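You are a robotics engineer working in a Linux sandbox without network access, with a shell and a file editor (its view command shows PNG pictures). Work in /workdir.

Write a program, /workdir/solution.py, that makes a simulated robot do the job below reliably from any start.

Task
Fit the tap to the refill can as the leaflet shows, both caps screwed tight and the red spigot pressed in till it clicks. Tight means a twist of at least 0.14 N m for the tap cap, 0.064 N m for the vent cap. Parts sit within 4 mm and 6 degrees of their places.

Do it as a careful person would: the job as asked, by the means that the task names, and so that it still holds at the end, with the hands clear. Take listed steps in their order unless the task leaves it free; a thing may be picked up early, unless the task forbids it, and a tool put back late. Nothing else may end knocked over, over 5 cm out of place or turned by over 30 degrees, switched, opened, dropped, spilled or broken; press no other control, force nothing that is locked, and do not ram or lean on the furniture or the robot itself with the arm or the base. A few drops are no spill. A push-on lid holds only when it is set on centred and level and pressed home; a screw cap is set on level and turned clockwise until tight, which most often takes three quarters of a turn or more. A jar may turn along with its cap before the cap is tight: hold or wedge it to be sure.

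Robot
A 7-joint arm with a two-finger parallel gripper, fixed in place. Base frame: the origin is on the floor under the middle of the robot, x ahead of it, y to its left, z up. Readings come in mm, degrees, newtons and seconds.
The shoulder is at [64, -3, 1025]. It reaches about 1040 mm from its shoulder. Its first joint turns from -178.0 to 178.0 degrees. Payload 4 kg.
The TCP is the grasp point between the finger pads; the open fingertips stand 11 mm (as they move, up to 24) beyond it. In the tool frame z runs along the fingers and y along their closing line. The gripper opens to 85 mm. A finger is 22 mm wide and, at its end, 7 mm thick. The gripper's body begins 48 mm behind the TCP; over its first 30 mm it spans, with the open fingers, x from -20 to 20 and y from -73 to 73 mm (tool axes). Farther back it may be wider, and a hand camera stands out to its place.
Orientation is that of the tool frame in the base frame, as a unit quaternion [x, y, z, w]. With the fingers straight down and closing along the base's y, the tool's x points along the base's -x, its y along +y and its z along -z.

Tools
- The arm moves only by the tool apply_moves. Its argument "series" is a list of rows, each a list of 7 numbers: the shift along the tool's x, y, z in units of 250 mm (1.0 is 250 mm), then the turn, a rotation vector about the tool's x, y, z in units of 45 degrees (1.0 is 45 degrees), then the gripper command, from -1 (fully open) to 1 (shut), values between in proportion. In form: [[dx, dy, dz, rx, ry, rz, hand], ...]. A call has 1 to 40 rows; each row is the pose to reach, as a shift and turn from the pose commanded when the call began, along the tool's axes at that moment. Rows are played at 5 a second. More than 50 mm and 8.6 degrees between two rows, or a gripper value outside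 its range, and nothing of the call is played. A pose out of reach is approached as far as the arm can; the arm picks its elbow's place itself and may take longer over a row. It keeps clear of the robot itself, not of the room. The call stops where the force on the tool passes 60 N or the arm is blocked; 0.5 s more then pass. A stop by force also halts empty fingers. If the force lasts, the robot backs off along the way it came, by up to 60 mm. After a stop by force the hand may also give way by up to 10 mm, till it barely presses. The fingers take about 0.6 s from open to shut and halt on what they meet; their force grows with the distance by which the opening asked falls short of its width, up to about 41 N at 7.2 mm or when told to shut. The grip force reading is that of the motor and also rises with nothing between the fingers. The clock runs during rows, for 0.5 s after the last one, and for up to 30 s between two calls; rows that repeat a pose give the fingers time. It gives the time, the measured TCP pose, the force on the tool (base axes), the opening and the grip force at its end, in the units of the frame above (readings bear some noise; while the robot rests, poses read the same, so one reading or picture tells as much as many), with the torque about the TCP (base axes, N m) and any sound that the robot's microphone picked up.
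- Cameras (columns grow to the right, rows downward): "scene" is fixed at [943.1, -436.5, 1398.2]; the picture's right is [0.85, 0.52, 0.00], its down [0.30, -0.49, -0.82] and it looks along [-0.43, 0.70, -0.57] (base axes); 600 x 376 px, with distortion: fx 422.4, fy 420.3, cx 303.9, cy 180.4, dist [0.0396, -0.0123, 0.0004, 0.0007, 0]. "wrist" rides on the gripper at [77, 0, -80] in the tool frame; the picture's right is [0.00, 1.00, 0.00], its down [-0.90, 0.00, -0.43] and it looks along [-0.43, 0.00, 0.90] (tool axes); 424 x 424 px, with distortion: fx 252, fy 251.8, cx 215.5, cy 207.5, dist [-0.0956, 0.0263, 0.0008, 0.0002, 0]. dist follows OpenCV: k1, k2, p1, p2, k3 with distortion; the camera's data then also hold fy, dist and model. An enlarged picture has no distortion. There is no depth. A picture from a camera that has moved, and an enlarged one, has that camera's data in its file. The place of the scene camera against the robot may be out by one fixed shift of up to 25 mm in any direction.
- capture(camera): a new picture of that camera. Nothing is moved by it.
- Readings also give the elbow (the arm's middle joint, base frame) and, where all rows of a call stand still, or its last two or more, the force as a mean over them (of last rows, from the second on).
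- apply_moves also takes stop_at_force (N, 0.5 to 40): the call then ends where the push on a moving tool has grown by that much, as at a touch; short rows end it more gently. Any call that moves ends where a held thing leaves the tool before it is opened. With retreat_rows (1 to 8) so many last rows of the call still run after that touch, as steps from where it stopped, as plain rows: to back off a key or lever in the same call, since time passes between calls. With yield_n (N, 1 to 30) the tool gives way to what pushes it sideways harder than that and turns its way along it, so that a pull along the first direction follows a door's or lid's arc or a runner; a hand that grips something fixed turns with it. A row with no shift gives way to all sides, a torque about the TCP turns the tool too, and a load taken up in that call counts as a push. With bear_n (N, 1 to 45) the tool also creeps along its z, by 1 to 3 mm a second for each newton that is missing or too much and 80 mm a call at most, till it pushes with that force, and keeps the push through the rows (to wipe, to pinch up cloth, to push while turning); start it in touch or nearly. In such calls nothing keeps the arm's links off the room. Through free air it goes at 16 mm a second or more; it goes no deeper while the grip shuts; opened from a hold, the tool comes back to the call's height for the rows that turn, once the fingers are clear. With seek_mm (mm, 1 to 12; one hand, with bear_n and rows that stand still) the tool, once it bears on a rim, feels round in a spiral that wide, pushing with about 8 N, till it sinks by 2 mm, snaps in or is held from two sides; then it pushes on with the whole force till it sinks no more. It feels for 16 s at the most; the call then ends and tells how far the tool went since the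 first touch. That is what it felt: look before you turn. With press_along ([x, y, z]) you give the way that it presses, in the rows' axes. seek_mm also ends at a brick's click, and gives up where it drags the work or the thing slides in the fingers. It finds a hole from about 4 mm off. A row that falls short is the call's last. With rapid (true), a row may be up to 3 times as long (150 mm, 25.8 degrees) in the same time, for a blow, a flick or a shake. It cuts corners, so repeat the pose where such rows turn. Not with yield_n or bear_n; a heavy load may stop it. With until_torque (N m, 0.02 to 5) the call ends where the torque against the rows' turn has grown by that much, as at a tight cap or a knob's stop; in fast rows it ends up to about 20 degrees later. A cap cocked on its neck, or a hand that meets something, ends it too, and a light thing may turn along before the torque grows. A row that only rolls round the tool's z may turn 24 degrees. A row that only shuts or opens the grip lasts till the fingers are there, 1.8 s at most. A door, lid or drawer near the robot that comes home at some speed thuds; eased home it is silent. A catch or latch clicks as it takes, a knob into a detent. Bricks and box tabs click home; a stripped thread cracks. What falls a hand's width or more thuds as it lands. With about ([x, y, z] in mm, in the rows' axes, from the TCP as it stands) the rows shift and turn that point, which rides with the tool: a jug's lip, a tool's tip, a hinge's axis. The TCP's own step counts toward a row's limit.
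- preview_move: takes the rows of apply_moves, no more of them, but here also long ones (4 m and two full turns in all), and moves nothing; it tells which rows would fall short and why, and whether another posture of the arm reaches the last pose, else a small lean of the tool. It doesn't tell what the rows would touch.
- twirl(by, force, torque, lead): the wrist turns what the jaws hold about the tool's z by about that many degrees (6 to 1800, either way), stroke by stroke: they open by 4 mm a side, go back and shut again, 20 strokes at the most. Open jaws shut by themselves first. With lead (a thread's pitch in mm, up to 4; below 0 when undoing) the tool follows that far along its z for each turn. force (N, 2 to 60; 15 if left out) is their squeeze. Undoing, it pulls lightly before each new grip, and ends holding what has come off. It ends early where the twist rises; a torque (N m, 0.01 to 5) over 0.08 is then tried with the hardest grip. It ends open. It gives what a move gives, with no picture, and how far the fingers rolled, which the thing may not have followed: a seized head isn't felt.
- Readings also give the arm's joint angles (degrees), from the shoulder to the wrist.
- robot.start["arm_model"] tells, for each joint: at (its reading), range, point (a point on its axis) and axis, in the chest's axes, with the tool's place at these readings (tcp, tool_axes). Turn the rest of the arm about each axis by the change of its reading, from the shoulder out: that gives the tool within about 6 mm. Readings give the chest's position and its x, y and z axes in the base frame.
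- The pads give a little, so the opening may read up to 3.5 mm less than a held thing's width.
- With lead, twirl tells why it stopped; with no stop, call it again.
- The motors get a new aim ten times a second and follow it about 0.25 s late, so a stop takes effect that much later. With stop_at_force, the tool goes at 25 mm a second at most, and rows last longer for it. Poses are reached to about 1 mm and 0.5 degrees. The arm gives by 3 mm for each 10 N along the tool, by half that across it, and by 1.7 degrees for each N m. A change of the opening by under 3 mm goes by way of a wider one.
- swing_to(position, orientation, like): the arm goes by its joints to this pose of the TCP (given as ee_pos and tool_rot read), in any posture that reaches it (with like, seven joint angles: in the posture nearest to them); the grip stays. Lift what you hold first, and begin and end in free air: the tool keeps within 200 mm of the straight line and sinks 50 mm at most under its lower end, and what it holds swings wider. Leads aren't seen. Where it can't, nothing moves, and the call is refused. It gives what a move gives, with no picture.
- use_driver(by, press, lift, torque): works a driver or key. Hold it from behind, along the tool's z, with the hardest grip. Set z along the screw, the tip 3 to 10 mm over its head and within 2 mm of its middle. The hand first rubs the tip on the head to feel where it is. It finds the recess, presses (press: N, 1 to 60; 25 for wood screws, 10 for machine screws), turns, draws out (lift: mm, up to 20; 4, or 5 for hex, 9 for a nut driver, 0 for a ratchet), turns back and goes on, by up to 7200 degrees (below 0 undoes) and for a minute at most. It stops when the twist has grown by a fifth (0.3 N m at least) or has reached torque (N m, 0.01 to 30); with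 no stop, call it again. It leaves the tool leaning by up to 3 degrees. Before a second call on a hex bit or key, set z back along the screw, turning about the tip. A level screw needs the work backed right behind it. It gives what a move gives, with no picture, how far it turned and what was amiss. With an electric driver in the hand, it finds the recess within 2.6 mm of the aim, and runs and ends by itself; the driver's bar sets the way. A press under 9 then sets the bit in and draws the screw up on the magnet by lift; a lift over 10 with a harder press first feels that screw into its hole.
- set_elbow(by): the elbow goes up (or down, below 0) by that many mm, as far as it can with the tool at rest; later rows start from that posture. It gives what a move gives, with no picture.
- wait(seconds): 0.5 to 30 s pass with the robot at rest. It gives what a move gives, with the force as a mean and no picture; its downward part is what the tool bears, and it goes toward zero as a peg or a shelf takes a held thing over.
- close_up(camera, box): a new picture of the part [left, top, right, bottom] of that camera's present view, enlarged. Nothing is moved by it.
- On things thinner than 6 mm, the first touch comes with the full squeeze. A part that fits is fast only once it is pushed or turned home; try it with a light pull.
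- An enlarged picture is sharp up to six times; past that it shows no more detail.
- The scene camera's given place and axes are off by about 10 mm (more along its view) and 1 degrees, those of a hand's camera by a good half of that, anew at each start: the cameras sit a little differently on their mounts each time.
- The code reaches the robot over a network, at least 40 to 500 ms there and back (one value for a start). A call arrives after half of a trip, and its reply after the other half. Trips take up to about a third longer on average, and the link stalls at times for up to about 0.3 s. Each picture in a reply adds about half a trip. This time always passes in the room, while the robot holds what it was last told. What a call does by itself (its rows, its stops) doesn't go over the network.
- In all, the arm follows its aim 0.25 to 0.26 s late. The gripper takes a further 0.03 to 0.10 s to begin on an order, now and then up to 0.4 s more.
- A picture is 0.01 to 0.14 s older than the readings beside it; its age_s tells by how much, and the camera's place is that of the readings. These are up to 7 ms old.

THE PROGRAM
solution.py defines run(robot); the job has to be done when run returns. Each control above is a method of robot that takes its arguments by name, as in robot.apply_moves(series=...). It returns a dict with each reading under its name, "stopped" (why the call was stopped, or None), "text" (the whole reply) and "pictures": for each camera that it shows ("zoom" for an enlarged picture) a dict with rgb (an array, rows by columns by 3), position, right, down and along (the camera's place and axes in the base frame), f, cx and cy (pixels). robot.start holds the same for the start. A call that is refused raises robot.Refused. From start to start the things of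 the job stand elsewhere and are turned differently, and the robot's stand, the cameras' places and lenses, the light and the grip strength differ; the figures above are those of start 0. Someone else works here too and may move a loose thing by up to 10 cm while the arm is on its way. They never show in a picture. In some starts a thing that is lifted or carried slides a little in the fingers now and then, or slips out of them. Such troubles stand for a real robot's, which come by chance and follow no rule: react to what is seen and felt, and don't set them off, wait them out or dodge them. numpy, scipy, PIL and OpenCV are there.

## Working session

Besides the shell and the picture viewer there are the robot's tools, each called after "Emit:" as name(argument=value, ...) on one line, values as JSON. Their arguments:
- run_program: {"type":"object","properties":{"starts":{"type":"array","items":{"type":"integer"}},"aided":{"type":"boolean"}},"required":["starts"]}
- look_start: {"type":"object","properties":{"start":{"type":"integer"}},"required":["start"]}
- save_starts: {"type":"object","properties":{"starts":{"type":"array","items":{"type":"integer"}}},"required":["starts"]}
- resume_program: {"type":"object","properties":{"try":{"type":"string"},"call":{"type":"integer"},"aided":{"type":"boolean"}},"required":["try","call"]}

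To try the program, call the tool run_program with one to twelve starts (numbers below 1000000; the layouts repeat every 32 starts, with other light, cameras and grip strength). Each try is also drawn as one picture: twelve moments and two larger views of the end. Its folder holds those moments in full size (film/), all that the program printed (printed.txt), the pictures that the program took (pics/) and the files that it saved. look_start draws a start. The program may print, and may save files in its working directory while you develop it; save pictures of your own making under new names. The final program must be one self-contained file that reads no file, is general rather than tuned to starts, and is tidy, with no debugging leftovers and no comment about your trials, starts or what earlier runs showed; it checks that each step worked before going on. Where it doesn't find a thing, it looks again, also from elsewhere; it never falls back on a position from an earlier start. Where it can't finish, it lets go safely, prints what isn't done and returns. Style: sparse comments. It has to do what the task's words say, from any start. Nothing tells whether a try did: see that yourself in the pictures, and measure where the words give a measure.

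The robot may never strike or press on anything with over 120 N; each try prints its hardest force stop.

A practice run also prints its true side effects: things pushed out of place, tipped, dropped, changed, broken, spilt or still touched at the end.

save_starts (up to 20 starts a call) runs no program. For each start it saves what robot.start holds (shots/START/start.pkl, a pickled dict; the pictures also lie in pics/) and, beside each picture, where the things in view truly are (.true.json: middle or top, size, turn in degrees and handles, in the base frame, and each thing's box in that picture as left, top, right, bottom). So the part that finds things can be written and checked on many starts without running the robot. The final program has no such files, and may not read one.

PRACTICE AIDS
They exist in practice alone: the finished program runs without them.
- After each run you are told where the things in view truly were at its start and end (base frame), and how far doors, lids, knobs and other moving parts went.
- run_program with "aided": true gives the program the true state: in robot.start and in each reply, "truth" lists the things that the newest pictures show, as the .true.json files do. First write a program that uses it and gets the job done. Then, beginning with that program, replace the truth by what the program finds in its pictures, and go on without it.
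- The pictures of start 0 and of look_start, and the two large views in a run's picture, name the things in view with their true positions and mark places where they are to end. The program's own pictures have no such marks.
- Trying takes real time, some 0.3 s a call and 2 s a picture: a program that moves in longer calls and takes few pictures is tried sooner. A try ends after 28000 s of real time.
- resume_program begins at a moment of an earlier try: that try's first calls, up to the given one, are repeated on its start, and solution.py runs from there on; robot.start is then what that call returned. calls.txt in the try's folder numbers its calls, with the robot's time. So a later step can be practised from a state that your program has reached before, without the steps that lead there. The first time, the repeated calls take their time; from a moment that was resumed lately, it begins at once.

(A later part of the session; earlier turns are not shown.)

Emit:
run_program(starts=[2,3,4,8,10,14])

```text
start 2: the program ran to its end; ended at 707 s after 344 calls; force stops 0; side effects: none; picture: runs/025_start2/film.png
truly, at the start (base frame, mm): refill can middle [489.0, 504.0, 823.0], turned 131.0 degrees; strainer cup middle [649.0, 363.0, 761.0], turned -36.0 degrees; sealing ring middle [674.0, 168.0, 764.0], turned -45.0 degrees; tap cap middle [464.0, 320.0, 765.0], turned 92.0 degrees; tap spigot middle [577.0, 286.0, 761.0], turned 148.0 degrees; vent cap middle [874.0, 81.0, 748.0], turned -12.0 degrees
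truly, at the end (base frame, mm): refill can middle [488.0, 506.0, 823.0], turned 130.0 degrees; tap cap middle [533.0, 458.0, 918.0], turned 129.0 degrees; tap spigot middle [530.0, 456.0, 941.0], turned -49.0 degrees; vent cap middle [469.0, 528.0, 896.0], turned -77.0 degrees
The tap is fitted.

start 3: the program ran to its end; ended at 792 s after 330 calls; force stops 0; side effects: none; picture: runs/025_start3/film.png
truly, at the start (base frame, mm): refill can middle [328.0, 371.0, 823.0], turned -36.0 degrees; strainer cup middle [483.0, 273.0, 761.0], turned 74.0 degrees; sealing ring middle [568.0, 75.0, 764.0], turned -39.0 degrees; tap cap middle [498.0, 169.0, 765.0], turned 138.0 degrees; tap spigot middle [681.0, -23.0, 761.0], turned -165.0 degrees; vent cap middle [483.0, 437.0, 748.0], turned -51.0 degrees; soap bar middle [-4.0, 534.0, 751.0], turned -41.0 degrees; sample flask middle [63.0, 594.0, 750.0], turned -48.0 degrees
truly, at the end (base frame, mm): refill can middle [327.0, 373.0, 823.0], turned -37.0 degrees; tap cap middle [273.0, 409.0, 918.0], turned -34.0 degrees; tap spigot middle [275.0, 412.0, 941.0], turned -39.0 degrees; vent cap middle [351.0, 355.0, 896.0], turned -128.0 degrees; soap bar middle [-4.0, 534.0, 751.0], turned -41.0 degrees; sample flask middle [63.0, 594.0, 750.0], turned -48.0 degrees
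The tap is fitted.

start 4: the program ran to its end; ended at 310 s after 121 calls; force stops 0; side effects: none; picture: runs/025_start4/film.png
truly, at the start (base frame, mm): refill can middle [424.0, 563.0, 823.0], turned 22.0 degrees; strainer cup middle [548.0, 264.0, 761.0], turned -89.0 degrees; sealing ring middle [674.0, 153.0, 764.0], turned -41.0 degrees; tap cap middle [508.0, 439.0, 765.0], turned -24.0 degrees; tap spigot middle [620.0, 356.0, 761.0], turned -133.0 degrees; vent cap middle [650.0, 284.0, 748.0], turned -95.0 degrees
truly, at the end (base frame, mm): refill can middle [424.0, 563.0, 823.0], turned 22.0 degrees; strainer cup middle [363.0, 538.0, 892.0], turned -47.0 degrees; sealing ring middle [363.0, 539.0, 911.0], turned 18.0 degrees; tap cap middle [433.0, 448.0, 765.0], turned -28.0 degrees; tap spigot middle [620.0, 356.0, 761.0], turned -133.0 degrees; vent cap middle [650.0, 284.0, 748.0], turned -95.0 degrees
Stopped: the tap cap lies where the hand cannot take it. Not done: the tap cap screwed tight; the spigot pressed in; the vent cap screwed tight.

start 8: the program ran to its end; ended at 894 s after 413 calls; force stops 0; side effects: none; picture: runs/025_start8/film.png
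truly, at the start (base frame, mm): refill can middle [474.0, 531.0, 823.0], turned -88.0 degrees; strainer cup middle [545.0, 330.0, 761.0], turned 31.0 degrees; sealing ring middle [627.0, 207.0, 764.0], turned -52.0 degrees; tap cap middle [633.0, 397.0, 765.0], turned 138.0 degrees; tap spigot middle [725.0, 137.0, 771.0], turned -48.0 degrees; vent cap middle [773.0, 59.0, 748.0], turned -171.0 degrees
truly, at the end (base frame, mm): refill can middle [473.0, 531.0, 823.0], turned -88.0 degrees; tap cap middle [474.0, 598.0, 918.0], turned 119.0 degrees; tap spigot middle [470.0, 596.0, 941.0], turned 90.0 degrees; vent cap middle [474.0, 501.0, 896.0], turned 138.0 degrees
The tap is fitted.

start 10: the program ran to its end; ended at 751 s after 350 calls; force stops 0; side effects: none; picture: runs/025_start10/film.png
truly, at the start (base frame, mm): refill can middle [396.0, 355.0, 823.0], turned 145.0 degrees; strainer cup middle [514.0, 227.0, 761.0], turned 145.0 degrees; sealing ring middle [589.0, 114.0, 764.0], turned -52.0 degrees; tap cap middle [507.0, 475.0, 765.0], turned 26.0 degrees; tap spigot middle [481.0, 171.0, 761.0], turned 28.0 degrees; vent cap middle [609.0, 285.0, 748.0], turned 35.0 degrees
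truly, at the end (base frame, mm): refill can middle [397.0, 355.0, 823.0], turned 144.0 degrees; tap cap middle [453.0, 320.0, 918.0], turned 128.0 degrees; tap spigot middle [450.0, 317.0, 941.0], turned 145.0 degrees; vent cap middle [373.0, 373.0, 896.0], turned -46.0 degrees
The tap is fitted.

start 14: the program ran to its end; ended at 842 s after 378 calls; force stops 0; side effects: none; picture: runs/025_start14/film.png
truly, at the start (base frame, mm): refill can middle [389.0, 461.0, 823.0], turned 2.0 degrees; strainer cup middle [458.0, 297.0, 761.0], turned -145.0 degrees; sealing ring middle [578.0, 182.0, 764.0], turned -45.0 degrees; tap cap middle [746.0, 213.0, 775.0], turned 166.0 degrees; tap spigot middle [605.0, 383.0, 761.0], turned -69.0 degrees; vent cap middle [533.0, 315.0, 748.0], turned 58.0 degrees; soap bar middle [32.0, 640.0, 751.0], turned -41.0 degrees; sample flask middle [98.0, 700.0, 750.0], turned -48.0 degrees
truly, at the end (base frame, mm): refill can middle [388.0, 463.0, 823.0], turned -1.0 degrees; tap cap middle [322.0, 461.0, 918.0], turned -11.0 degrees; tap spigot middle [323.0, 464.0, 941.0], turned 0.0 degrees; vent cap middle [418.0, 463.0, 896.0], turned 8.0 degrees; soap bar middle [32.0, 640.0, 751.0], turned -41.0 degrees; sample flask middle [98.0, 700.0, 750.0], turned -48.0 degrees
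The tap is fitted.
```

```bash
cd /workdir; python3 sm.py 25
```

```text
025_start10 [746] The tap is fitted. 
   [80]pick strainer 14/14 | [84] [follow, travel] {out of reach, approached as far as the arm can: row 2 (row 2: joint 6 at its end (1 is at | [98]pick strainer 14/14 | [132]lowered [0.18 0.42 4.09] 0.5 [0.2 0.6 0.6] False | [146]ex stra 0.1,-0.7,131.5 t0 | [201]ex seal 0.4,0.6,168.9 t0 | [218]rec tap tilt 0.4 sup 0.68 ov 0.96 | TURNED 756 T[0.15, 0.18, 0.23, 0.36, 0.39] regrips 3 | [405]ex tap -0.2,0.2,152.6 t0 y-17 | [433]hover [-1.85 -1.35 0. ] 0.04 0.0 | [447]rec spigot tilt 0.0 sup 0.0 ov 0.0 | [536] [line, lower] row 14: {heard: snap} | [552]ex spig -0.2,0.6,179.1 t0 y0 | TURNED 480 T[0.4, 0.21, 0.07, 0.14, 0.09, 0.21, 0.24, 0.22, 0.22] regrips 4 | [746]ex vent 94.8,-0.2,148.0 t0 
025_start14 [837] The tap is fitted. 
   [135]ex stra -0.3,-1.6,130.8 t0 | [150]centred 46.8 | [164]ex stra 0.6,0.8,130.9 t0 | [232]ex seal 2.0,1.6,170.2 t3 | [244]centred 47.3 | [265]ex seal -0.0,1.9,168.9 t0 | [282]pick tap 7/7 | [298]hover [-0.42 -1.58 0. ] 0.9 0.96 | [437]target [ 1.82 -0.81 0. ] 0.21 0.91 0.96 | TURNED 747 T[0.54, 0.65] regrips 2 | [458]can [323.65 459.82 738.98] 1.31 sup [0.61, 0.88, 0.89] | [472]ex tap 0.3,0.1,152.9 t0 y-11 | [502]hover [0. 0. 0.] 0.0 0.0 | [518]rec spigot tilt 34.6 sup 0.18 ov 0.42 | [608] [line, lower] row 14: {heard: snap} | [624]ex spig -0.5,0.1,180.1 t0 y-179 | [810]target [-0.9 5.06 0. ] -2.27 0.86 0.9 | TURNED 465 T[0.24, 0.35, 0.23, 0.32, 0.26, 0.13, 0.2, 0.51, 0.28] regrips 4 | [837]ex vent 94.9,0.3,147.3 t1 
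025_start2 [703] The tap is fitted. 
   [125]ex stra 0.2,0.1,131.2 t0 | [192]ex seal 0.9,0.1,170.3 t4 | [202]centred 47.2 | [224]ex seal 0.7,0.1,169.1 t2 s0.68 | [233]centred 47.2 | [252]ex seal 0.9,0.2,169.2 t1 | TURNED 751 T[0.65] regrips 2 | [431]ex tap 0.0,-0.1,153.5 t0 y-2 | [448]pick spigot 7/7 | [493] [line, lower] row 14: {heard: snap} | [509]ex spig 0.8,0.4,180.3 t1 y180 | [536]pick vent 21/20 | [673]target [ 2.09 -0.61 0. ] 0.13 0.98 0.95 | TURNED 455 T[0.27, 0.28, 0.17, 0.05, 0.13, 0.19, 0.23, 0.2, 0.14] regrips 4 | [703]ex vent 94.5,-0.2,147.9 t0 
025_start3 [786] The tap is fitted. 
   [146]ex stra -0.2,-1.0,131.2 t0 | [156]centred 47.6 | [174]ex stra 0.7,2.0,131.8 t2 | [229]in hand [ -0.07 -0.14 -11.25] [ 0.58 -0.07 2.01] 0.93 0.86 0.94 44.8 | [236]lowered [ 0.38 -0.56 12.93] 0.6 [0.2 0.2 0. ] False | [252]ex seal -0.7,0.8,168.8 t0 | TURNED 740 T[0.79] regrips 2 | [471]ex tap 0.1,0.5,153.9 t1 y4 | [531]in hand [ 0.08 -0.13 3.71] [-0.76 2. 2.49] 1.0 0.98 0.84 8.0 | [537] [line, lower] row 12: {heard: snap} | [556]ex spig 0.3,0.4,181.5 t0 y178 | [572]can [275.57 412.15 738.55] -37.55 sup [0.63, 0.84, 0.69] | TURNED 447 T[0.31, 0.31, -0.03, 0.23, 0.41, 0.31, 0.34, 0.21, 0.16] regrips 4 | [786]ex vent 95.2,0.4,148.6 t1 
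025_start4 [276] Stopped: the tap cap lies where the hand cannot take it. Not done: the tap cap screwed tight; the spigot pressed in; the vent cap screwed tight. 
   [137]ex stra 0.7,0.8,131.1 t0 | [151]centred 44.8 | [165]ex stra 0.5,0.6,131.4 t0 | [229]ex seal 0.2,0.9,169.1 t1 | [244]pick tap 7/7 | [261]hover [0.71 0.12 0. ] 0.05 0.0 | [276]rec tap tilt 172.9 sup 0.75 ov 0.85 
025_start8 [884] The tap is fitted. 
   [69]can [471.02 596.17 739.36] -87.59 sup [0.96, 0.94, 0.6] | [84]pick strainer 14/14 | [136]ex stra 0.5,-0.8,131.9 t0 | [146]centred 46.3 | [160]ex stra -0.4,0.1,131.5 t0 | [176]pick sealing 14/13 | [192]in hand [ 0.53 1.36 -2.88] [-8.93 -0.98 -3.65] 1.0 0.86 0.96 46.2 | [229]ex seal 0.1,1.0,171.1 t5 | [241]centred 47.3 | [262]ex seal -0.9,1.4,169.0 t0 | [276]rec tap tilt 0.4 sup 0.58 ov 0.96 | [276]pick tap 14/14 | [313]hover [-0.4 -0.07 0. ] 0.52 0.99 | [390]regrip lean 14 [0. 0. 1.64] 1.8 0.94 0.76 | [418]regrip lean 21 [0. 0. 1.58] 0.4 0.98 0.85 | TURNED 751 T[0.03, 0.03, 0.2, 0.55, 0.62] regrips 7 | [584]ex tap -0.1,-0.4,153.1 t0 y-153 | [599]pick spigot 21/22 | [649] [fit_spigot, run] {heard: snap} | [665]ex spig 0.7,0.0,179.7 t1 y-2 | [694]pick vent 7/7 | TURNED 464 T[0.32, 0.16, 0.25, 0.23, 0.12, 0.13, 0.42, 0.32, 0.3] regrips 4 | [884]ex vent 94.9,0.2,147.6 t0 
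```

```bash
cd /workdir && ls && wc -l src/*.py && cat src/05_dev.py src/10_vision.py src/15_hand.py src/20_models.py
```

```text
__pycache__
base.py
build.sh
cal.py
dims.py
e1.py
e10.py
e11.py
e12.py
e13.py
e14.py
e15.py
e16.py
e2.py
e3.py
e4.py
e5.py
e6.py
e7.py
e8.py
e9.py
e_common.py
ed.py
good_018.py
lm.py
mont.py
off.py
pics
runs
shots
sm.py
solution.py
src
src_017
src_024
start0
t1.py
t10.py
t11.py
t2.py
t3.py
t4.py
t5.py
t6.py
t7.py
t8.py
t9.py
v
vm.py
   43 src/05_dev.py
  372 src/10_vision.py
   69 src/15_hand.py
  109 src/20_models.py
  228 src/30_arm.py
  102 src/40_eyes.py
  259 src/50_find.py
  403 src/60_job.py
  297 src/70_fit.py
   22 src/90_run.py
 1904 total
import pickle as _pickle, sys as _sys, time as _time, numpy as _np
_np.set_printoptions(precision=2,suppress=True,linewidth=220)
_LOG=[]; _OUT=open('notes.txt','w'); _T=[0.0]; _TR=open('trace.txt','w')
def note(*a):
    print(f'[{_T[0]:.0f}]',*a,file=_OUT,flush=True)
def trace(arm):
    r=arm.reply; _T[0]=r['time']
    extra={k:v for k,v in r.items() if not k.startswith('stopped') and k not in('time','ee_pos','tool_rot','ft_force','ft_torque','gripper_width','gripper_force','joint angles','stopped','text','pictures','elbow','chest position','chest axes','truth','arm_model',"joints allow a turn about the tool's z of",'mean force','stops so far')}
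    who=[];f=_sys._getframe(2)
    while f and len(who)<3: who.append(f.f_code.co_name);f=f.f_back
    print(r['time'],'<'.join(who),'p',r['ee_pos'],'yaw %.1f lean %.1f'%(heading(-arm.pose.R[:,0]),180-arm.pose.tilt),'F',r.get('mean force',r['ft_force']),'T',r['ft_torque'],'w',r['gripper_width'],r['gripper_force'],'q',[round(q) for q in r['joint angles']],(r['stopped'] or '')[:70],extra or '',file=_TR,flush=True)
    if who[0]=='travel': extra=''
    if r['stopped'] and 'as much as was asked' not in r['stopped'] or extra: note('!!',who[1:],(r['stopped'] or '')[:90],str(extra or '')[:200])
def keep(name,view):
    _LOG.append([name,view,[],_T[0]])
def mark(views,model,pose):
    for l in _LOG[-12:]:
        if any(l[1] is v for v in views): l[2].append((model,pose))
def dump():
    out=[]
    for name,v,marks,t in _LOG:
        dots=[v.project(p(m.edges(p,v,5,True)[0])) for m,p in marks]
        out.append(dict(name=name,t=t,rgb=v.rgb,f=v.f,centre=v.centre,pose=(v.pose.p,v.pose.R),given=(v.given.p,v.given.R),blind=_np.packbits(v.blind),dots=dots,marks=[(getattr(m,'name','can' if m is CAN else 'flange'),p.p,p.R) for m,p in marks]))
    _pickle.dump(out,open('views.pkl','wb'))
class Counted:
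    def __init__(s,robot): s._r=robot; s.n=0; s.start=robot.start; s.Refused=robot.Refused
    def __getattr__(s,k):
        def f(**a):
            s.n+=1; return getattr(s._r,k)(**a)
        return f
def save(job,name):
    class P(_pickle.Pickler):
        def persistent_id(s,o):
            if o is job.robot: return 'robot'
            for k in ('CAN','STRAINER','RING','CAP','SPIGOT','VENT','BOARD','LEAFLET','FLANGE','HEAD'):
                if o is globals()[k]: return k
            if isinstance(o,type) and o.__name__ in ('Job','Bench','Arm','Eyes','Room','Pose','Model','Solid','View','Plan','Part','Hold','Cap'): return o.__name__
    with open(name+'.pkl','wb') as f: P(f).dump(job)
    note('SAVED',name,'call',job.robot.n)
def load(robot,path):
    class U(_pickle.Unpickler):
        def persistent_load(s,k): return robot if k=='robot' else globals()[k]
    return U(open(path,'rb')).load()
"""Fits the tap to the refill can: strainer, sealing ring, tap cap, spigot, vent cap."""
import collections
import functools
import itertools

import cv2
import numpy as np
from scipy.ndimage import maximum_filter1d
from scipy.optimize import least_squares
from scipy.spatial import ConvexHull, cKDTree
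from scipy.spatial.transform import Rotation as Rot

X, Y, Z = np.eye(3)


class Trouble(Exception):
    """A step that cannot be finished."""


# ---------------------------------------------------------------- geometry

def unit(v):
    return v / np.linalg.norm(v)


def turn(axis, degrees):
    return Rot.from_rotvec(unit(axis) * degrees, degrees=True).as_matrix()


def angle(a, b):
    return np.degrees(np.arctan2(np.linalg.norm(np.cross(a, b)), a @ b))


def heading(v):
    return np.degrees(np.arctan2(v[1], v[0]))


def wrap(degrees, period=360):
    return (degrees + period / 2) % period - period / 2


def shortest_turn(a, b):
    axis = np.cross(a, b)
    if np.linalg.norm(axis) < 1e-8:
        axis = np.cross(a, X if abs(a[0]) < 0.9 else Y)
    return turn(axis, angle(a, b))


class Pose:
    def __init__(self, p=(0, 0, 0), R=np.eye(3)):
        self.p, self.R = np.array(p, float), np.array(R, float)

    def __call__(self, points):
        return np.asarray(points, float) @ self.R.T + self.p

    def __matmul__(self, other):
        return Pose(self(other.p), self.R @ other.R)

    def local(self, points):
        return (np.asarray(points, float) - self.p) @ self.R

    def inv(self):
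        return Pose(-self.p @ self.R, self.R.T)

    def shifted(self, by):
        return Pose(self.p + by, self.R)

    def turned(self, R, about=None):
        about = self.p if about is None else about
        return Pose(about + R @ (self.p - about), R @ self.R)

    @property
    def axis(self):
        return self.R[:, 2]

    @property
    def tilt(self):
        return angle(self.axis, Z)

    @property
    def yaw(self):
        return heading(shortest_turn(self.axis, Z) @ self.R[:, 0])


def turn_between(a, b):
    return np.degrees(np.arccos(np.clip((np.trace(a.R @ b.R.T) - 1) / 2, -1, 1)))


def between(a, b, step, swing=7.0):
    """Poses from a to b, at most that many mm and degrees apart."""
    shift, twist = b.p - a.p, Rot.from_matrix(b.R @ a.R.T).as_rotvec(degrees=True)
    n = int(max(1, np.ceil(np.linalg.norm(shift) / step), np.ceil(np.linalg.norm(twist) / swing)))
    return [Pose(a.p + shift * t, Rot.from_rotvec(twist * t, degrees=True).as_matrix() @ a.R)
            for t in np.arange(1, n + 1) / n]


def spun(pose, yaws=range(0, 360, 15)):
    return [pose @ Pose(R=turn(Z, yaw)) for yaw in yaws]


def circle(r, z, x=0.0, n=48):
    a = np.arange(n) * 2 * np.pi / n
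    return np.c_[x + r * np.cos(a), r * np.sin(a), np.full(n, float(z))]


def lathe(*profile, x=0.0):
    return np.vstack([circle(r, z, x) for r, z in profile])


def rounded(corners, r):
    ball = np.vstack([circle(np.cos(e), np.sin(e), n=16) for e in np.radians(np.arange(-90, 91, 22.5))])
    return (np.array(corners, float)[:, None] + r * ball).reshape(-1, 3)


def box(xs, ys, zs):
    return np.array(list(itertools.product(xs, ys, zs)), float)


class Solid:
    """A convex body."""
    SIDES = np.vstack([circle(1, 0, n=16), circle(0.5 ** 0.5, 0.5 ** 0.5, n=8), circle(0.5 ** 0.5, -0.5 ** 0.5, n=8), Z, -Z])

    def __init__(self, points):
        hull = ConvexHull(points)
        self.points = points[hull.vertices]
        self.planes = np.unique(hull.equations.round(5), axis=0)
        self.extent = (self.points @ self.SIDES.T).max(0)

    def gap(self, points):
        return (points @ self.SIDES.T - self.extent).max(-1)

    def entry(self, eye, points):
        """How far before each point the ray from the eye enters the body; nan where it misses."""
        rays = points - eye
        length = np.linalg.norm(rays, axis=1)
        slope = (rays / length[:, None]) @ self.planes[:, :3].T
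        slope[np.abs(slope) < 1e-9] = 1e-9
        t = -(self.planes[:, :3] @ eye + self.planes[:, 3]) / slope
        enter = np.where(slope < 0, t, -np.inf).max(1)
        leave = np.where(slope > 0, t, np.inf).min(1)
        return np.where((enter < leave - 0.3) & (leave > 0), length - enter, np.nan)


class Model:
    """A thing made of convex bodies, with the rims that show as edges on it."""

    def __init__(self, colour, bodies, rims=(), hole=None):
        self.colour, self.hole = colour, hole
        self.solids = [Solid(np.array(b, float)) for b in bodies]
        self.rims = list(rims)
        self.points = np.vstack([s.points for s in self.solids])
        self.radius = np.ptp(self.points, axis=0).max() / 2
        self.span = np.linalg.norm(self.points, axis=1).max()
        self.middle = Z * (self.points[:, 2].min() + self.points[:, 2].max()) / 2

    def outlines(self, pose, view):
        for solid in self.solids:
            uv = view.project(pose(solid.points))
            order = cv2.convexHull(uv.astype(np.float32), returnPoints=False)[:, 0]
            yield solid.points[order], uv[order]

    def mask(self, pose, view):
        mask = np.zeros(view.rgb.shape[:2], np.uint8)
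        patches = [(uv, 1) for _, uv in self.outlines(pose, view)]
        if self.hole is not None:
            patches.append((view.project(pose(self.hole)), 0))
        for uv, value in patches:
            cv2.fillConvexPoly(mask, np.round(np.clip(uv, -9000, 9000) * 8).astype(np.int32), value, shift=3)
        return mask > 0

    def edges(self, pose, view, spacing, rims):
        """Visible edge samples: model points, outward picture normals, and whether on the silhouette."""
        loops = list(self.outlines(pose, view))
        if rims:
            loops += [(rim, view.project(pose(rim))) for rim in self.rims]
        points, normals, owner = [], [], []
< truncated lines 318-405 >
...normals[:, None] * offsets[:, None]
    seen = view.sees(lines).all(1)
    if by_colour:
        odds = view.sample(view.shade(model.colour), lines) - 0.5
        gain = np.cumsum(odds, 1) - odds / 2
        value = gain[:, 1:-1] - 0.08 * np.abs(np.arange(-n, n + 1))
        best = value.argmax(1)
        strength = np.where(best == 2 * n, 0.15, np.where(best == 0, 0.4, 1.0))
        shift = offsets[1:-1][best]
    else:
        along = normals[:, None] @ [[0, 1], [-1, 0]]
        colours = sum(view.sample(view.smooth, lines + along * k) for k in (-2, 0, 2)) / 3
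        slope = np.linalg.norm(np.gradient(np.sqrt(colours + 8), axis=1), axis=2) * n / half
        inner = slope[:, 1:-1]
        peak = (inner >= slope[:, :-2]) & (inner >= slope[:, 2:])
        best = (np.sqrt(inner) * peak * np.exp(-(offsets[1:-1] / half) ** 2)).argmax(1)
        rows = np.arange(len(best))
        a, b, c = (slope[rows, best + k] for k in range(3))
        shift = offsets[1:-1][best] + np.clip((a - c) / (2 * np.minimum(a - 2 * b + c, -1e-6)), -1, 1) * half / n
        strength = ramp(b, 0.04, 0.25) * peak[rows, best]
    return dict(view=view, points=points[seen], normals=normals[seen], outer=outer[seen], scale=scale,
                target=(uv + normals * shift[:, None])[seen], miss=shift[seen] / scale, strength=strength[seen])


ANY, UPRIGHT, SLIDE = np.eye(6), np.eye(6)[[0, 1, 2, 5]], np.eye(6)[:3]
COARSE = [(r, True) for r in (12, 12, 12, 8, 8, 6, 6, 4, 4, 3)]
FINE = [(r, False) for r in (2.5, 2, 1.5, 1, 1, 0.7, 0.7)]


def fit(model, pose, views, stages, free=ANY):
    """Moves the pose, along the free rows of shift and turn, till its edges lie on the pictures' edges."""
    for reach, by_colour in stages:
        found = [m for m in (match(model, pose, v, reach, by_colour) for v in views) if m and len(m["miss"])]
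        if not found:
            break
        middle, slopes = pose(model.middle), []
        for m in found:
            view, world = m["view"], pose(m["points"])
            v = view.pose.local(world)
            pull = np.c_[m["normals"], -(m["normals"] * v[:, :2]).sum(1) / v[:, 2]] * view.f / v[:, 2:]
            pull = pull @ view.pose.R.T / m["scale"]
            slopes.append(np.c_[pull, np.cross(world - middle, pull) / model.radius] @ free.T)
        J = np.vstack(slopes)
        miss, strength = (np.concatenate([m[k] for m in found]) for k in ("miss", "strength"))
        step = np.zeros(len(free))
        for width in (1.0, 0.5, 0.25):
            weight = strength / (1 + ((miss - J @ step) / (width * reach)) ** 2)
            step = np.linalg.solve(J.T @ (J * weight[:, None]) + 0.15 * np.eye(len(free)), J.T @ (weight * miss))
        step = step @ free
        pose = pose.turned(Rot.from_rotvec(step[3:] / model.radius).as_matrix(), middle).shifted(step[:3])
    return pose


def support(model, pose, views, inner=False):
    """The share of the model's silhouette, or of all its edges, that the pictures bear out, 0 to 1."""
    hits = []
    for view in views:
        m = match(model, pose, view, 1.2, False)
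        if m:
            near = np.abs(m["miss"]) < max(0.45, 1.0 / m["scale"])
            hits.append((near * ramp(m["strength"], 0, 0.4))[m["outer"] | inner])
    hits = np.concatenate(hits) if hits else []
    return float(np.mean(hits)) if len(hits) >= 10 else 0.0


def calibrate(views):
    """From features seen in several pictures: the hand camera's place against its given one, and their points."""
    sift = cv2.SIFT_create(contrastThreshold=0.02, enable_precise_upscale=True)
    features = [sift.detectAndCompute(cv2.cvtColor(v.rgb, cv2.COLOR_RGB2GRAY), (~v.blind).astype(np.uint8))
                for v in views]
    pairs = []
    for i, j in itertools.combinations(range(len(views)), 2):
        (ka, da), (kb, db) = features[i], features[j]
        if len(ka) > 1 and len(kb) > 1:
            pairs += [(i, j, *views[i].rays(ka[m.queryIdx].pt), *views[j].rays(kb[m.trainIdx].pt))
                      for m, second in cv2.BFMatcher().knnMatch(da, db, k=2) if m.distance < 0.7 * second.distance]
    if len(pairs) < 200:
        return None, None
    pairs = np.array(pairs)
    i, j, a, b = pairs[:, 0].astype(int), pairs[:, 1].astype(int), pairs[:, 2:5], pairs[:, 5:]
    axes, eyes = np.array([v.given.R for v in views]), np.array([v.given.p for v in views])
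    f = np.array([v.f for v in views])

    def mount(x):
        return Pose(x[:3], Rot.from_rotvec(x[3:] / 1000).as_matrix())

    def sights(x):
        R, eye = axes @ mount(x).R, eyes + axes @ x[:3]
        return R, eye[i], eye[j] - eye[i], np.einsum("nij,nj->ni", R[i], a), np.einsum("nij,nj->ni", R[j], b)

    def misfit(x):
        R, _, base, ra, rb = sights(x)
        la = np.einsum("nji,nj->ni", R[i], np.cross(base, rb))[:, :2] / f[i, None]
        lb = np.einsum("nji,nj->ni", R[j], np.cross(base, ra))[:, :2] / f[j, None]
        return (ra * np.cross(base, rb)).sum(1) / np.sqrt((la ** 2 + lb ** 2).sum(1) + 1e-9)

    x = np.zeros(6)
    for width in (3, 1, 0.3):
        result = least_squares(misfit, x, loss="cauchy", f_scale=width)
        x = result.x
    good = np.abs(misfit(x)) < 1
    note("CAL", len(good), good.sum(), x.round(2), (np.sqrt(np.diag(np.linalg.inv(result.jac.T @ result.jac))) * misfit(x)[good].std()).round(2))  # DEV
    if good.sum() < 150:
        return None, None
    _, eye, base, ra, rb = sights(x)
    across = np.cross(ra, rb)
    depth = (np.cross(base, rb) * across).sum(1) / ((across ** 2).sum(1) + 1e-9)
    good &= (depth > 0) & (np.linalg.norm(across, axis=1) > 0.15)
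    return mount(x), (eye + ra * depth[:, None])[good]


# ---------------------------------------------------------------- the hand, in the tool frame

SPARE = 14  # the fingers open by this much more than a part is wide


def tip(width):
    """How far the fingertips stand beyond the TCP at that opening."""
    return np.sqrt(57.15 ** 2 - (width / 2 - 5.85) ** 2) - 32.85


def finger_bodies(width):
    """Each finger's pad and the links behind it."""
    end, half, out = tip(width), width / 2, 62 + width / 8
    for side in ([1, 1, 1], [1, -1, 1]):
        yield np.vstack([box((-11, 11), (half, half + 7.5), [end]), box((-11, 11), (half, half + 14), [end - 38])]) * side
        yield np.vstack([box((-19, 19), (half, half + 22), [end - 38]), box((-20, 20), (0, out), (-48, -80))]) * side


@functools.cache
def hand_points(width):
    """Points over the surface of the fingers, the camera and the wrist."""
    def grid(xs, ys, zs, step):
        return box(*(np.linspace(a, b, int(np.ceil((b - a) / step)) + 1) for a, b in (xs, ys, zs)))

    end, half, out = tip(width), width / 2, 62 + width / 8
    finger = np.vstack([box((-11, 0, 11), (half, half + 7.5), [end]),
                        box((-11, 11), (half + 1, half + 10), [end - 12]),
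                        box((-11, 11), (half + 1, half + 14), [end - 25]),
                        box((-19, 0, 19), (half + 2, half + 22), [end - 40]),
                        box((-16, 0, 16), [(half + 22 + out) / 2], [(end - 40 - 48) / 2]),
                        box((-20, 0, 20), (12, 30, 48, out), [-48]), box((-20, 0, 20), [out], (-64, -80))])
    return np.vstack([finger, finger * [1, -1, 1],
                      grid((60, 98), (-16, 16), (-98, -62), 19), grid((-58, -38), (-16, 16), (-115, -75), 21),
                      grid((50, 78), (-52, 52), (-160, -128), 35), circle(38, -80, n=10),
                      *(circle(47, z, n=10) for z in (-120, -170, -220, -270)), circle(60, -320, n=10)])


@functools.cache
def margins(width):
    """The room that each of the hand's points wants: none at the fingertips, more farther back."""
    return np.clip((tip(width) - hand_points(width)[:, 2] - 5) / 5, 0, 12)


class Hold(Pose):
    """The tool's pose in a part's frame, with the width between the pads."""

    def __init__(self, p, R, width):
        super().__init__(p, R)
        self.width = round(width)

    @property
    def lean(self):
        return 180 - self.tilt


def grasp(pinch, lowest, width, spin, lean):
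    """Pads on the z axis at height `pinch`, reaching down to `lowest`; they close along `spin` and lean about it."""
    y = turn(Z, spin) @ X
    z = turn(y, lean) @ -Z
    room = (pinch - lowest - 11 * abs(np.sin(np.radians(lean)))) / np.cos(np.radians(min(abs(lean), 60)))
    bite = np.clip(room, min(pinch - lowest, 6 if 60 < abs(lean) < 120 else 4), 12)
    return Hold(pinch * Z - (tip(width) - bite) * z, np.array([np.cross(y, z), y, z]).T, width)


def flipped(hold):
    """The same hold with the camera on the other side."""
    return Hold(hold.p, hold.R @ turn(Z, 180), hold.width)


# ---------------------------------------------------------------- the things, in mm, each standing on its origin

def both_ways(leans):
    return [side * lean for lean in leans for side in ((1, -1) if lean % 180 else (1,))]


SLIGHT, STEEP, UPTURNED = (0, 7, 14, 21, 28, 36), (45, 54, 63, 72, 81, 90), (99, 108, 117, 126, 135, 144, 162, 180)
Grip = collections.namedtuple("Grip", "body pinch lowest leans spins cost", defaults=(range(0, 360, 15), 0))


class Part(Model):
    """A part to be fitted, with its place on the can and the ways to grip it.

    `period` is the turn after which it looks the same (0: any), `crown` what shows of it once fitted,
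    `leeway` how far the pads keep from the bodies that they don't grip, and `ends` whether it can be
    pinched end to end.
    """

    def __init__(self, name, colour, bodies, rims, seat, grips, squeeze=8, period=0, leeway=1, ends=True,
                 hole=None, crown=None):
        super().__init__(colour, bodies, rims, hole)
        self.name, self.seat, self.grips, self.crown = name, Pose(seat), grips, crown or self
        self.squeeze, self.period, self.leeway, self.ends = squeeze, period, leeway, ends
        self.height = self.points[:, 2].max()

    def hold(self, grip, spin, lean):
        """That grip's hold, or None where a finger would meet another body of the part."""
        body = self.solids[grip.body]
        width = np.ptp(body.points @ turn(Z, spin) @ X)
        hold = grasp(grip.pinch, grip.lowest, width, spin, lean)
        pads = hold(box(np.linspace(-11, 11, 5), (-width / 2, width / 2), tip(width) - np.arange(0, 45, 5)))
        return hold if all(s is body or s.gap(pads).min() > self.leeway for s in self.solids) else None

    def holds(self):
        every = [(self.hold(grip, spin, lean), grip.cost)
                 for grip in self.grips for lean in both_ways(grip.leans) for spin in grip.spins]
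        for z, y in itertools.product(circle(1, 0, n=24), (Z, -Z) if self.ends else ()):
            every.append((Hold(self.middle - (tip(self.height) - 4) * z, np.array([np.cross(y, z), y, z]).T, self.height), 6))
        return {hold: cost for hold, cost in every if hold}

    def resting(self, R, point):
        """The pose, so turned, in which it lies on a level surface with its middle over the point."""
        pose = Pose(point - R @ self.middle, R)
        return pose.shifted(Z * (point[2] - pose(self.points)[:, 2].min()))

    def lying_tilt(self):
        return min(range(76, 91), key=lambda tilt: self.resting(turn(Y, tilt), 0 * Z)(self.middle)[2])

    def ways_to_lay(self, hold):
        """The turns, upright or lying, in which a table under the part leaves room for the hand."""
        across = np.cross(Z, hold.axis) if 20 < hold.lean < 160 else hold.R[:, 1] * [1, 1, 0]
        return [R for R in (turn(across, tilt) for tilt in both_ways((0, self.lying_tilt)))
                if ((self.resting(R, 0 * Z) @ hold)(hand_points(hold.width))[:, 2] - margins(hold.width)).min() > -0.5]


class Cap(Part):
    """A screw cap: set on, it stands `thread` over its seat; it is tight from a twist of `tight`."""
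    PITCH = 5.0

    def __init__(self, *arguments, thread, tight, **options):
        super().__init__(*arguments, **options)
        self.thread, self.tight = thread, tight


VENT_X, CAN_TOP, NECK_TOP, VENT_TOP = 95.0, 145.0, 167.0, 161.0

# The can's origin is under its big neck, x runs to its handle, and the label faces -y.
CAN = Model("yellow",
            [rounded(box((-30.2, 110.2), (-43.2, 43.2), (14.5, CAN_TOP - 14.5)), 14.5),
             lathe((23.6, CAN_TOP), (23.6, NECK_TOP)),
             lathe((8.4, CAN_TOP), (8.4, VENT_TOP), x=VENT_X),
             rounded([(125, 0, 45), (151, 0, 45), (160.7, 0, 55), (160.7, 0, 115), (151, 0, 124.5), (125, 0, 124.5)], 8.7)],
            [circle(23.6, NECK_TOP), circle(19.4, NECK_TOP), circle(8.4, VENT_TOP, VENT_X), circle(4.7, VENT_TOP, VENT_X)])
NECKS = CAN.solids[1:3]

FLANGE = Model("white", [lathe((23.4, 36.2), (23.4, 37.7)), lathe((16.6, 37.7), (16.6, 41))],
               [circle(23.4, 37.7), circle(16.6, 41), circle(13.7, 41)], hole=circle(13.7, 41))
STRAINER = Part("strainer", "white", [lathe((13, 0), (17.5, 4), (17.5, 36.2)), *(s.points for s in FLANGE.solids)],
                FLANGE.rims, (0, 0, 131.5), [Grip(1, 37, 33, SLIGHT + STEEP), Grip(0, 12, 6, UPTURNED)],
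                squeeze=5, crown=FLANGE)
RING = Part("sealing ring", "black", [lathe((23.2, 0), (23.2, 4))], [circle(17.4, 4)],
            (0, 0, 169.3), [Grip(0, 3.5, -1.5, SLIGHT), Grip(0, 3.5, 0.7, (0, 4), cost=2)],
            squeeze=5, ends=False, hole=circle(17.4, 4))
CAP = Cap("tap cap", "blue",
          [lathe((28, 0), (28, 24)), lathe((13.4, 24), (13.4, 50)), lathe((5.7, 12.5), (5.7, 34)) @ turn(X, 90).T + 37.4 * Z],
          [circle(8.8, 50), circle(13.4, 50)], (0, 0, 152.8), [Grip(0, 15, 5, SLIGHT + STEEP + UPTURNED)],
          period=360, leeway=3, ends=False, thread=10.5, tight=0.14)
HEAD = Model("red", [lathe((12.4, 23.3), (12.4, 26)), rounded(box((-15.3, 15.3), (-1.4, 1.4), (28.6, 39.8)), 2.2)])
SPIGOT = Part("spigot", "red", [lathe((6.7, 0), (8.3, 2.8), (8.3, 23.3)), *(s.points for s in HEAD.solids)], [],
              (0, 0, CAP.seat.p[2] + 26.5),
              [Grip(2, 36, 27.5, SLIGHT, (90, 270)), Grip(0, 11, 9, (90, 103, 116, 129), cost=3),
               *(Grip(2, 35, 26, SLIGHT + STEEP, (off, 180 + off), 3 + abs(off) / 8) for off in both_ways((0, 10, 20, 30)))],
              period=180, crown=HEAD)
VENT = Cap("vent cap", "white", [lathe((12.5, 0), (12.5, 15.4), (11, 17))], [], (VENT_X, 0, 147.3),
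           [Grip(0, 11, 3, SLIGHT + STEEP), Grip(0, 4.5, 0, UPTURNED)], thread=6, tight=0.064)
PARTS = (STRAINER, RING, CAP, SPIGOT, VENT)

BOARD_TOP, HOLDER = 10.0, np.array([45.0, 6.0, 0])
BOARD = Model("wood", [box((-85, 85), (-100, 100), (0, BOARD_TOP)), lathe((21, 10), (21, 24)) + [-42, -60, 0],
                       lathe((14, 10), (14, 36)) + HOLDER])

# The leaflet's x runs along its foot and y up its slope; the wedge takes in its stand.
LEAFLET_WIDTH = 420
LEAFLET = Model("white", [[(side * (LEAFLET_WIDTH / 2 + 3), y, z) for side in (1, -1)
                           for y, z in ((-2, 2), (312, 2), (312, -25), (98, -172))]])
```

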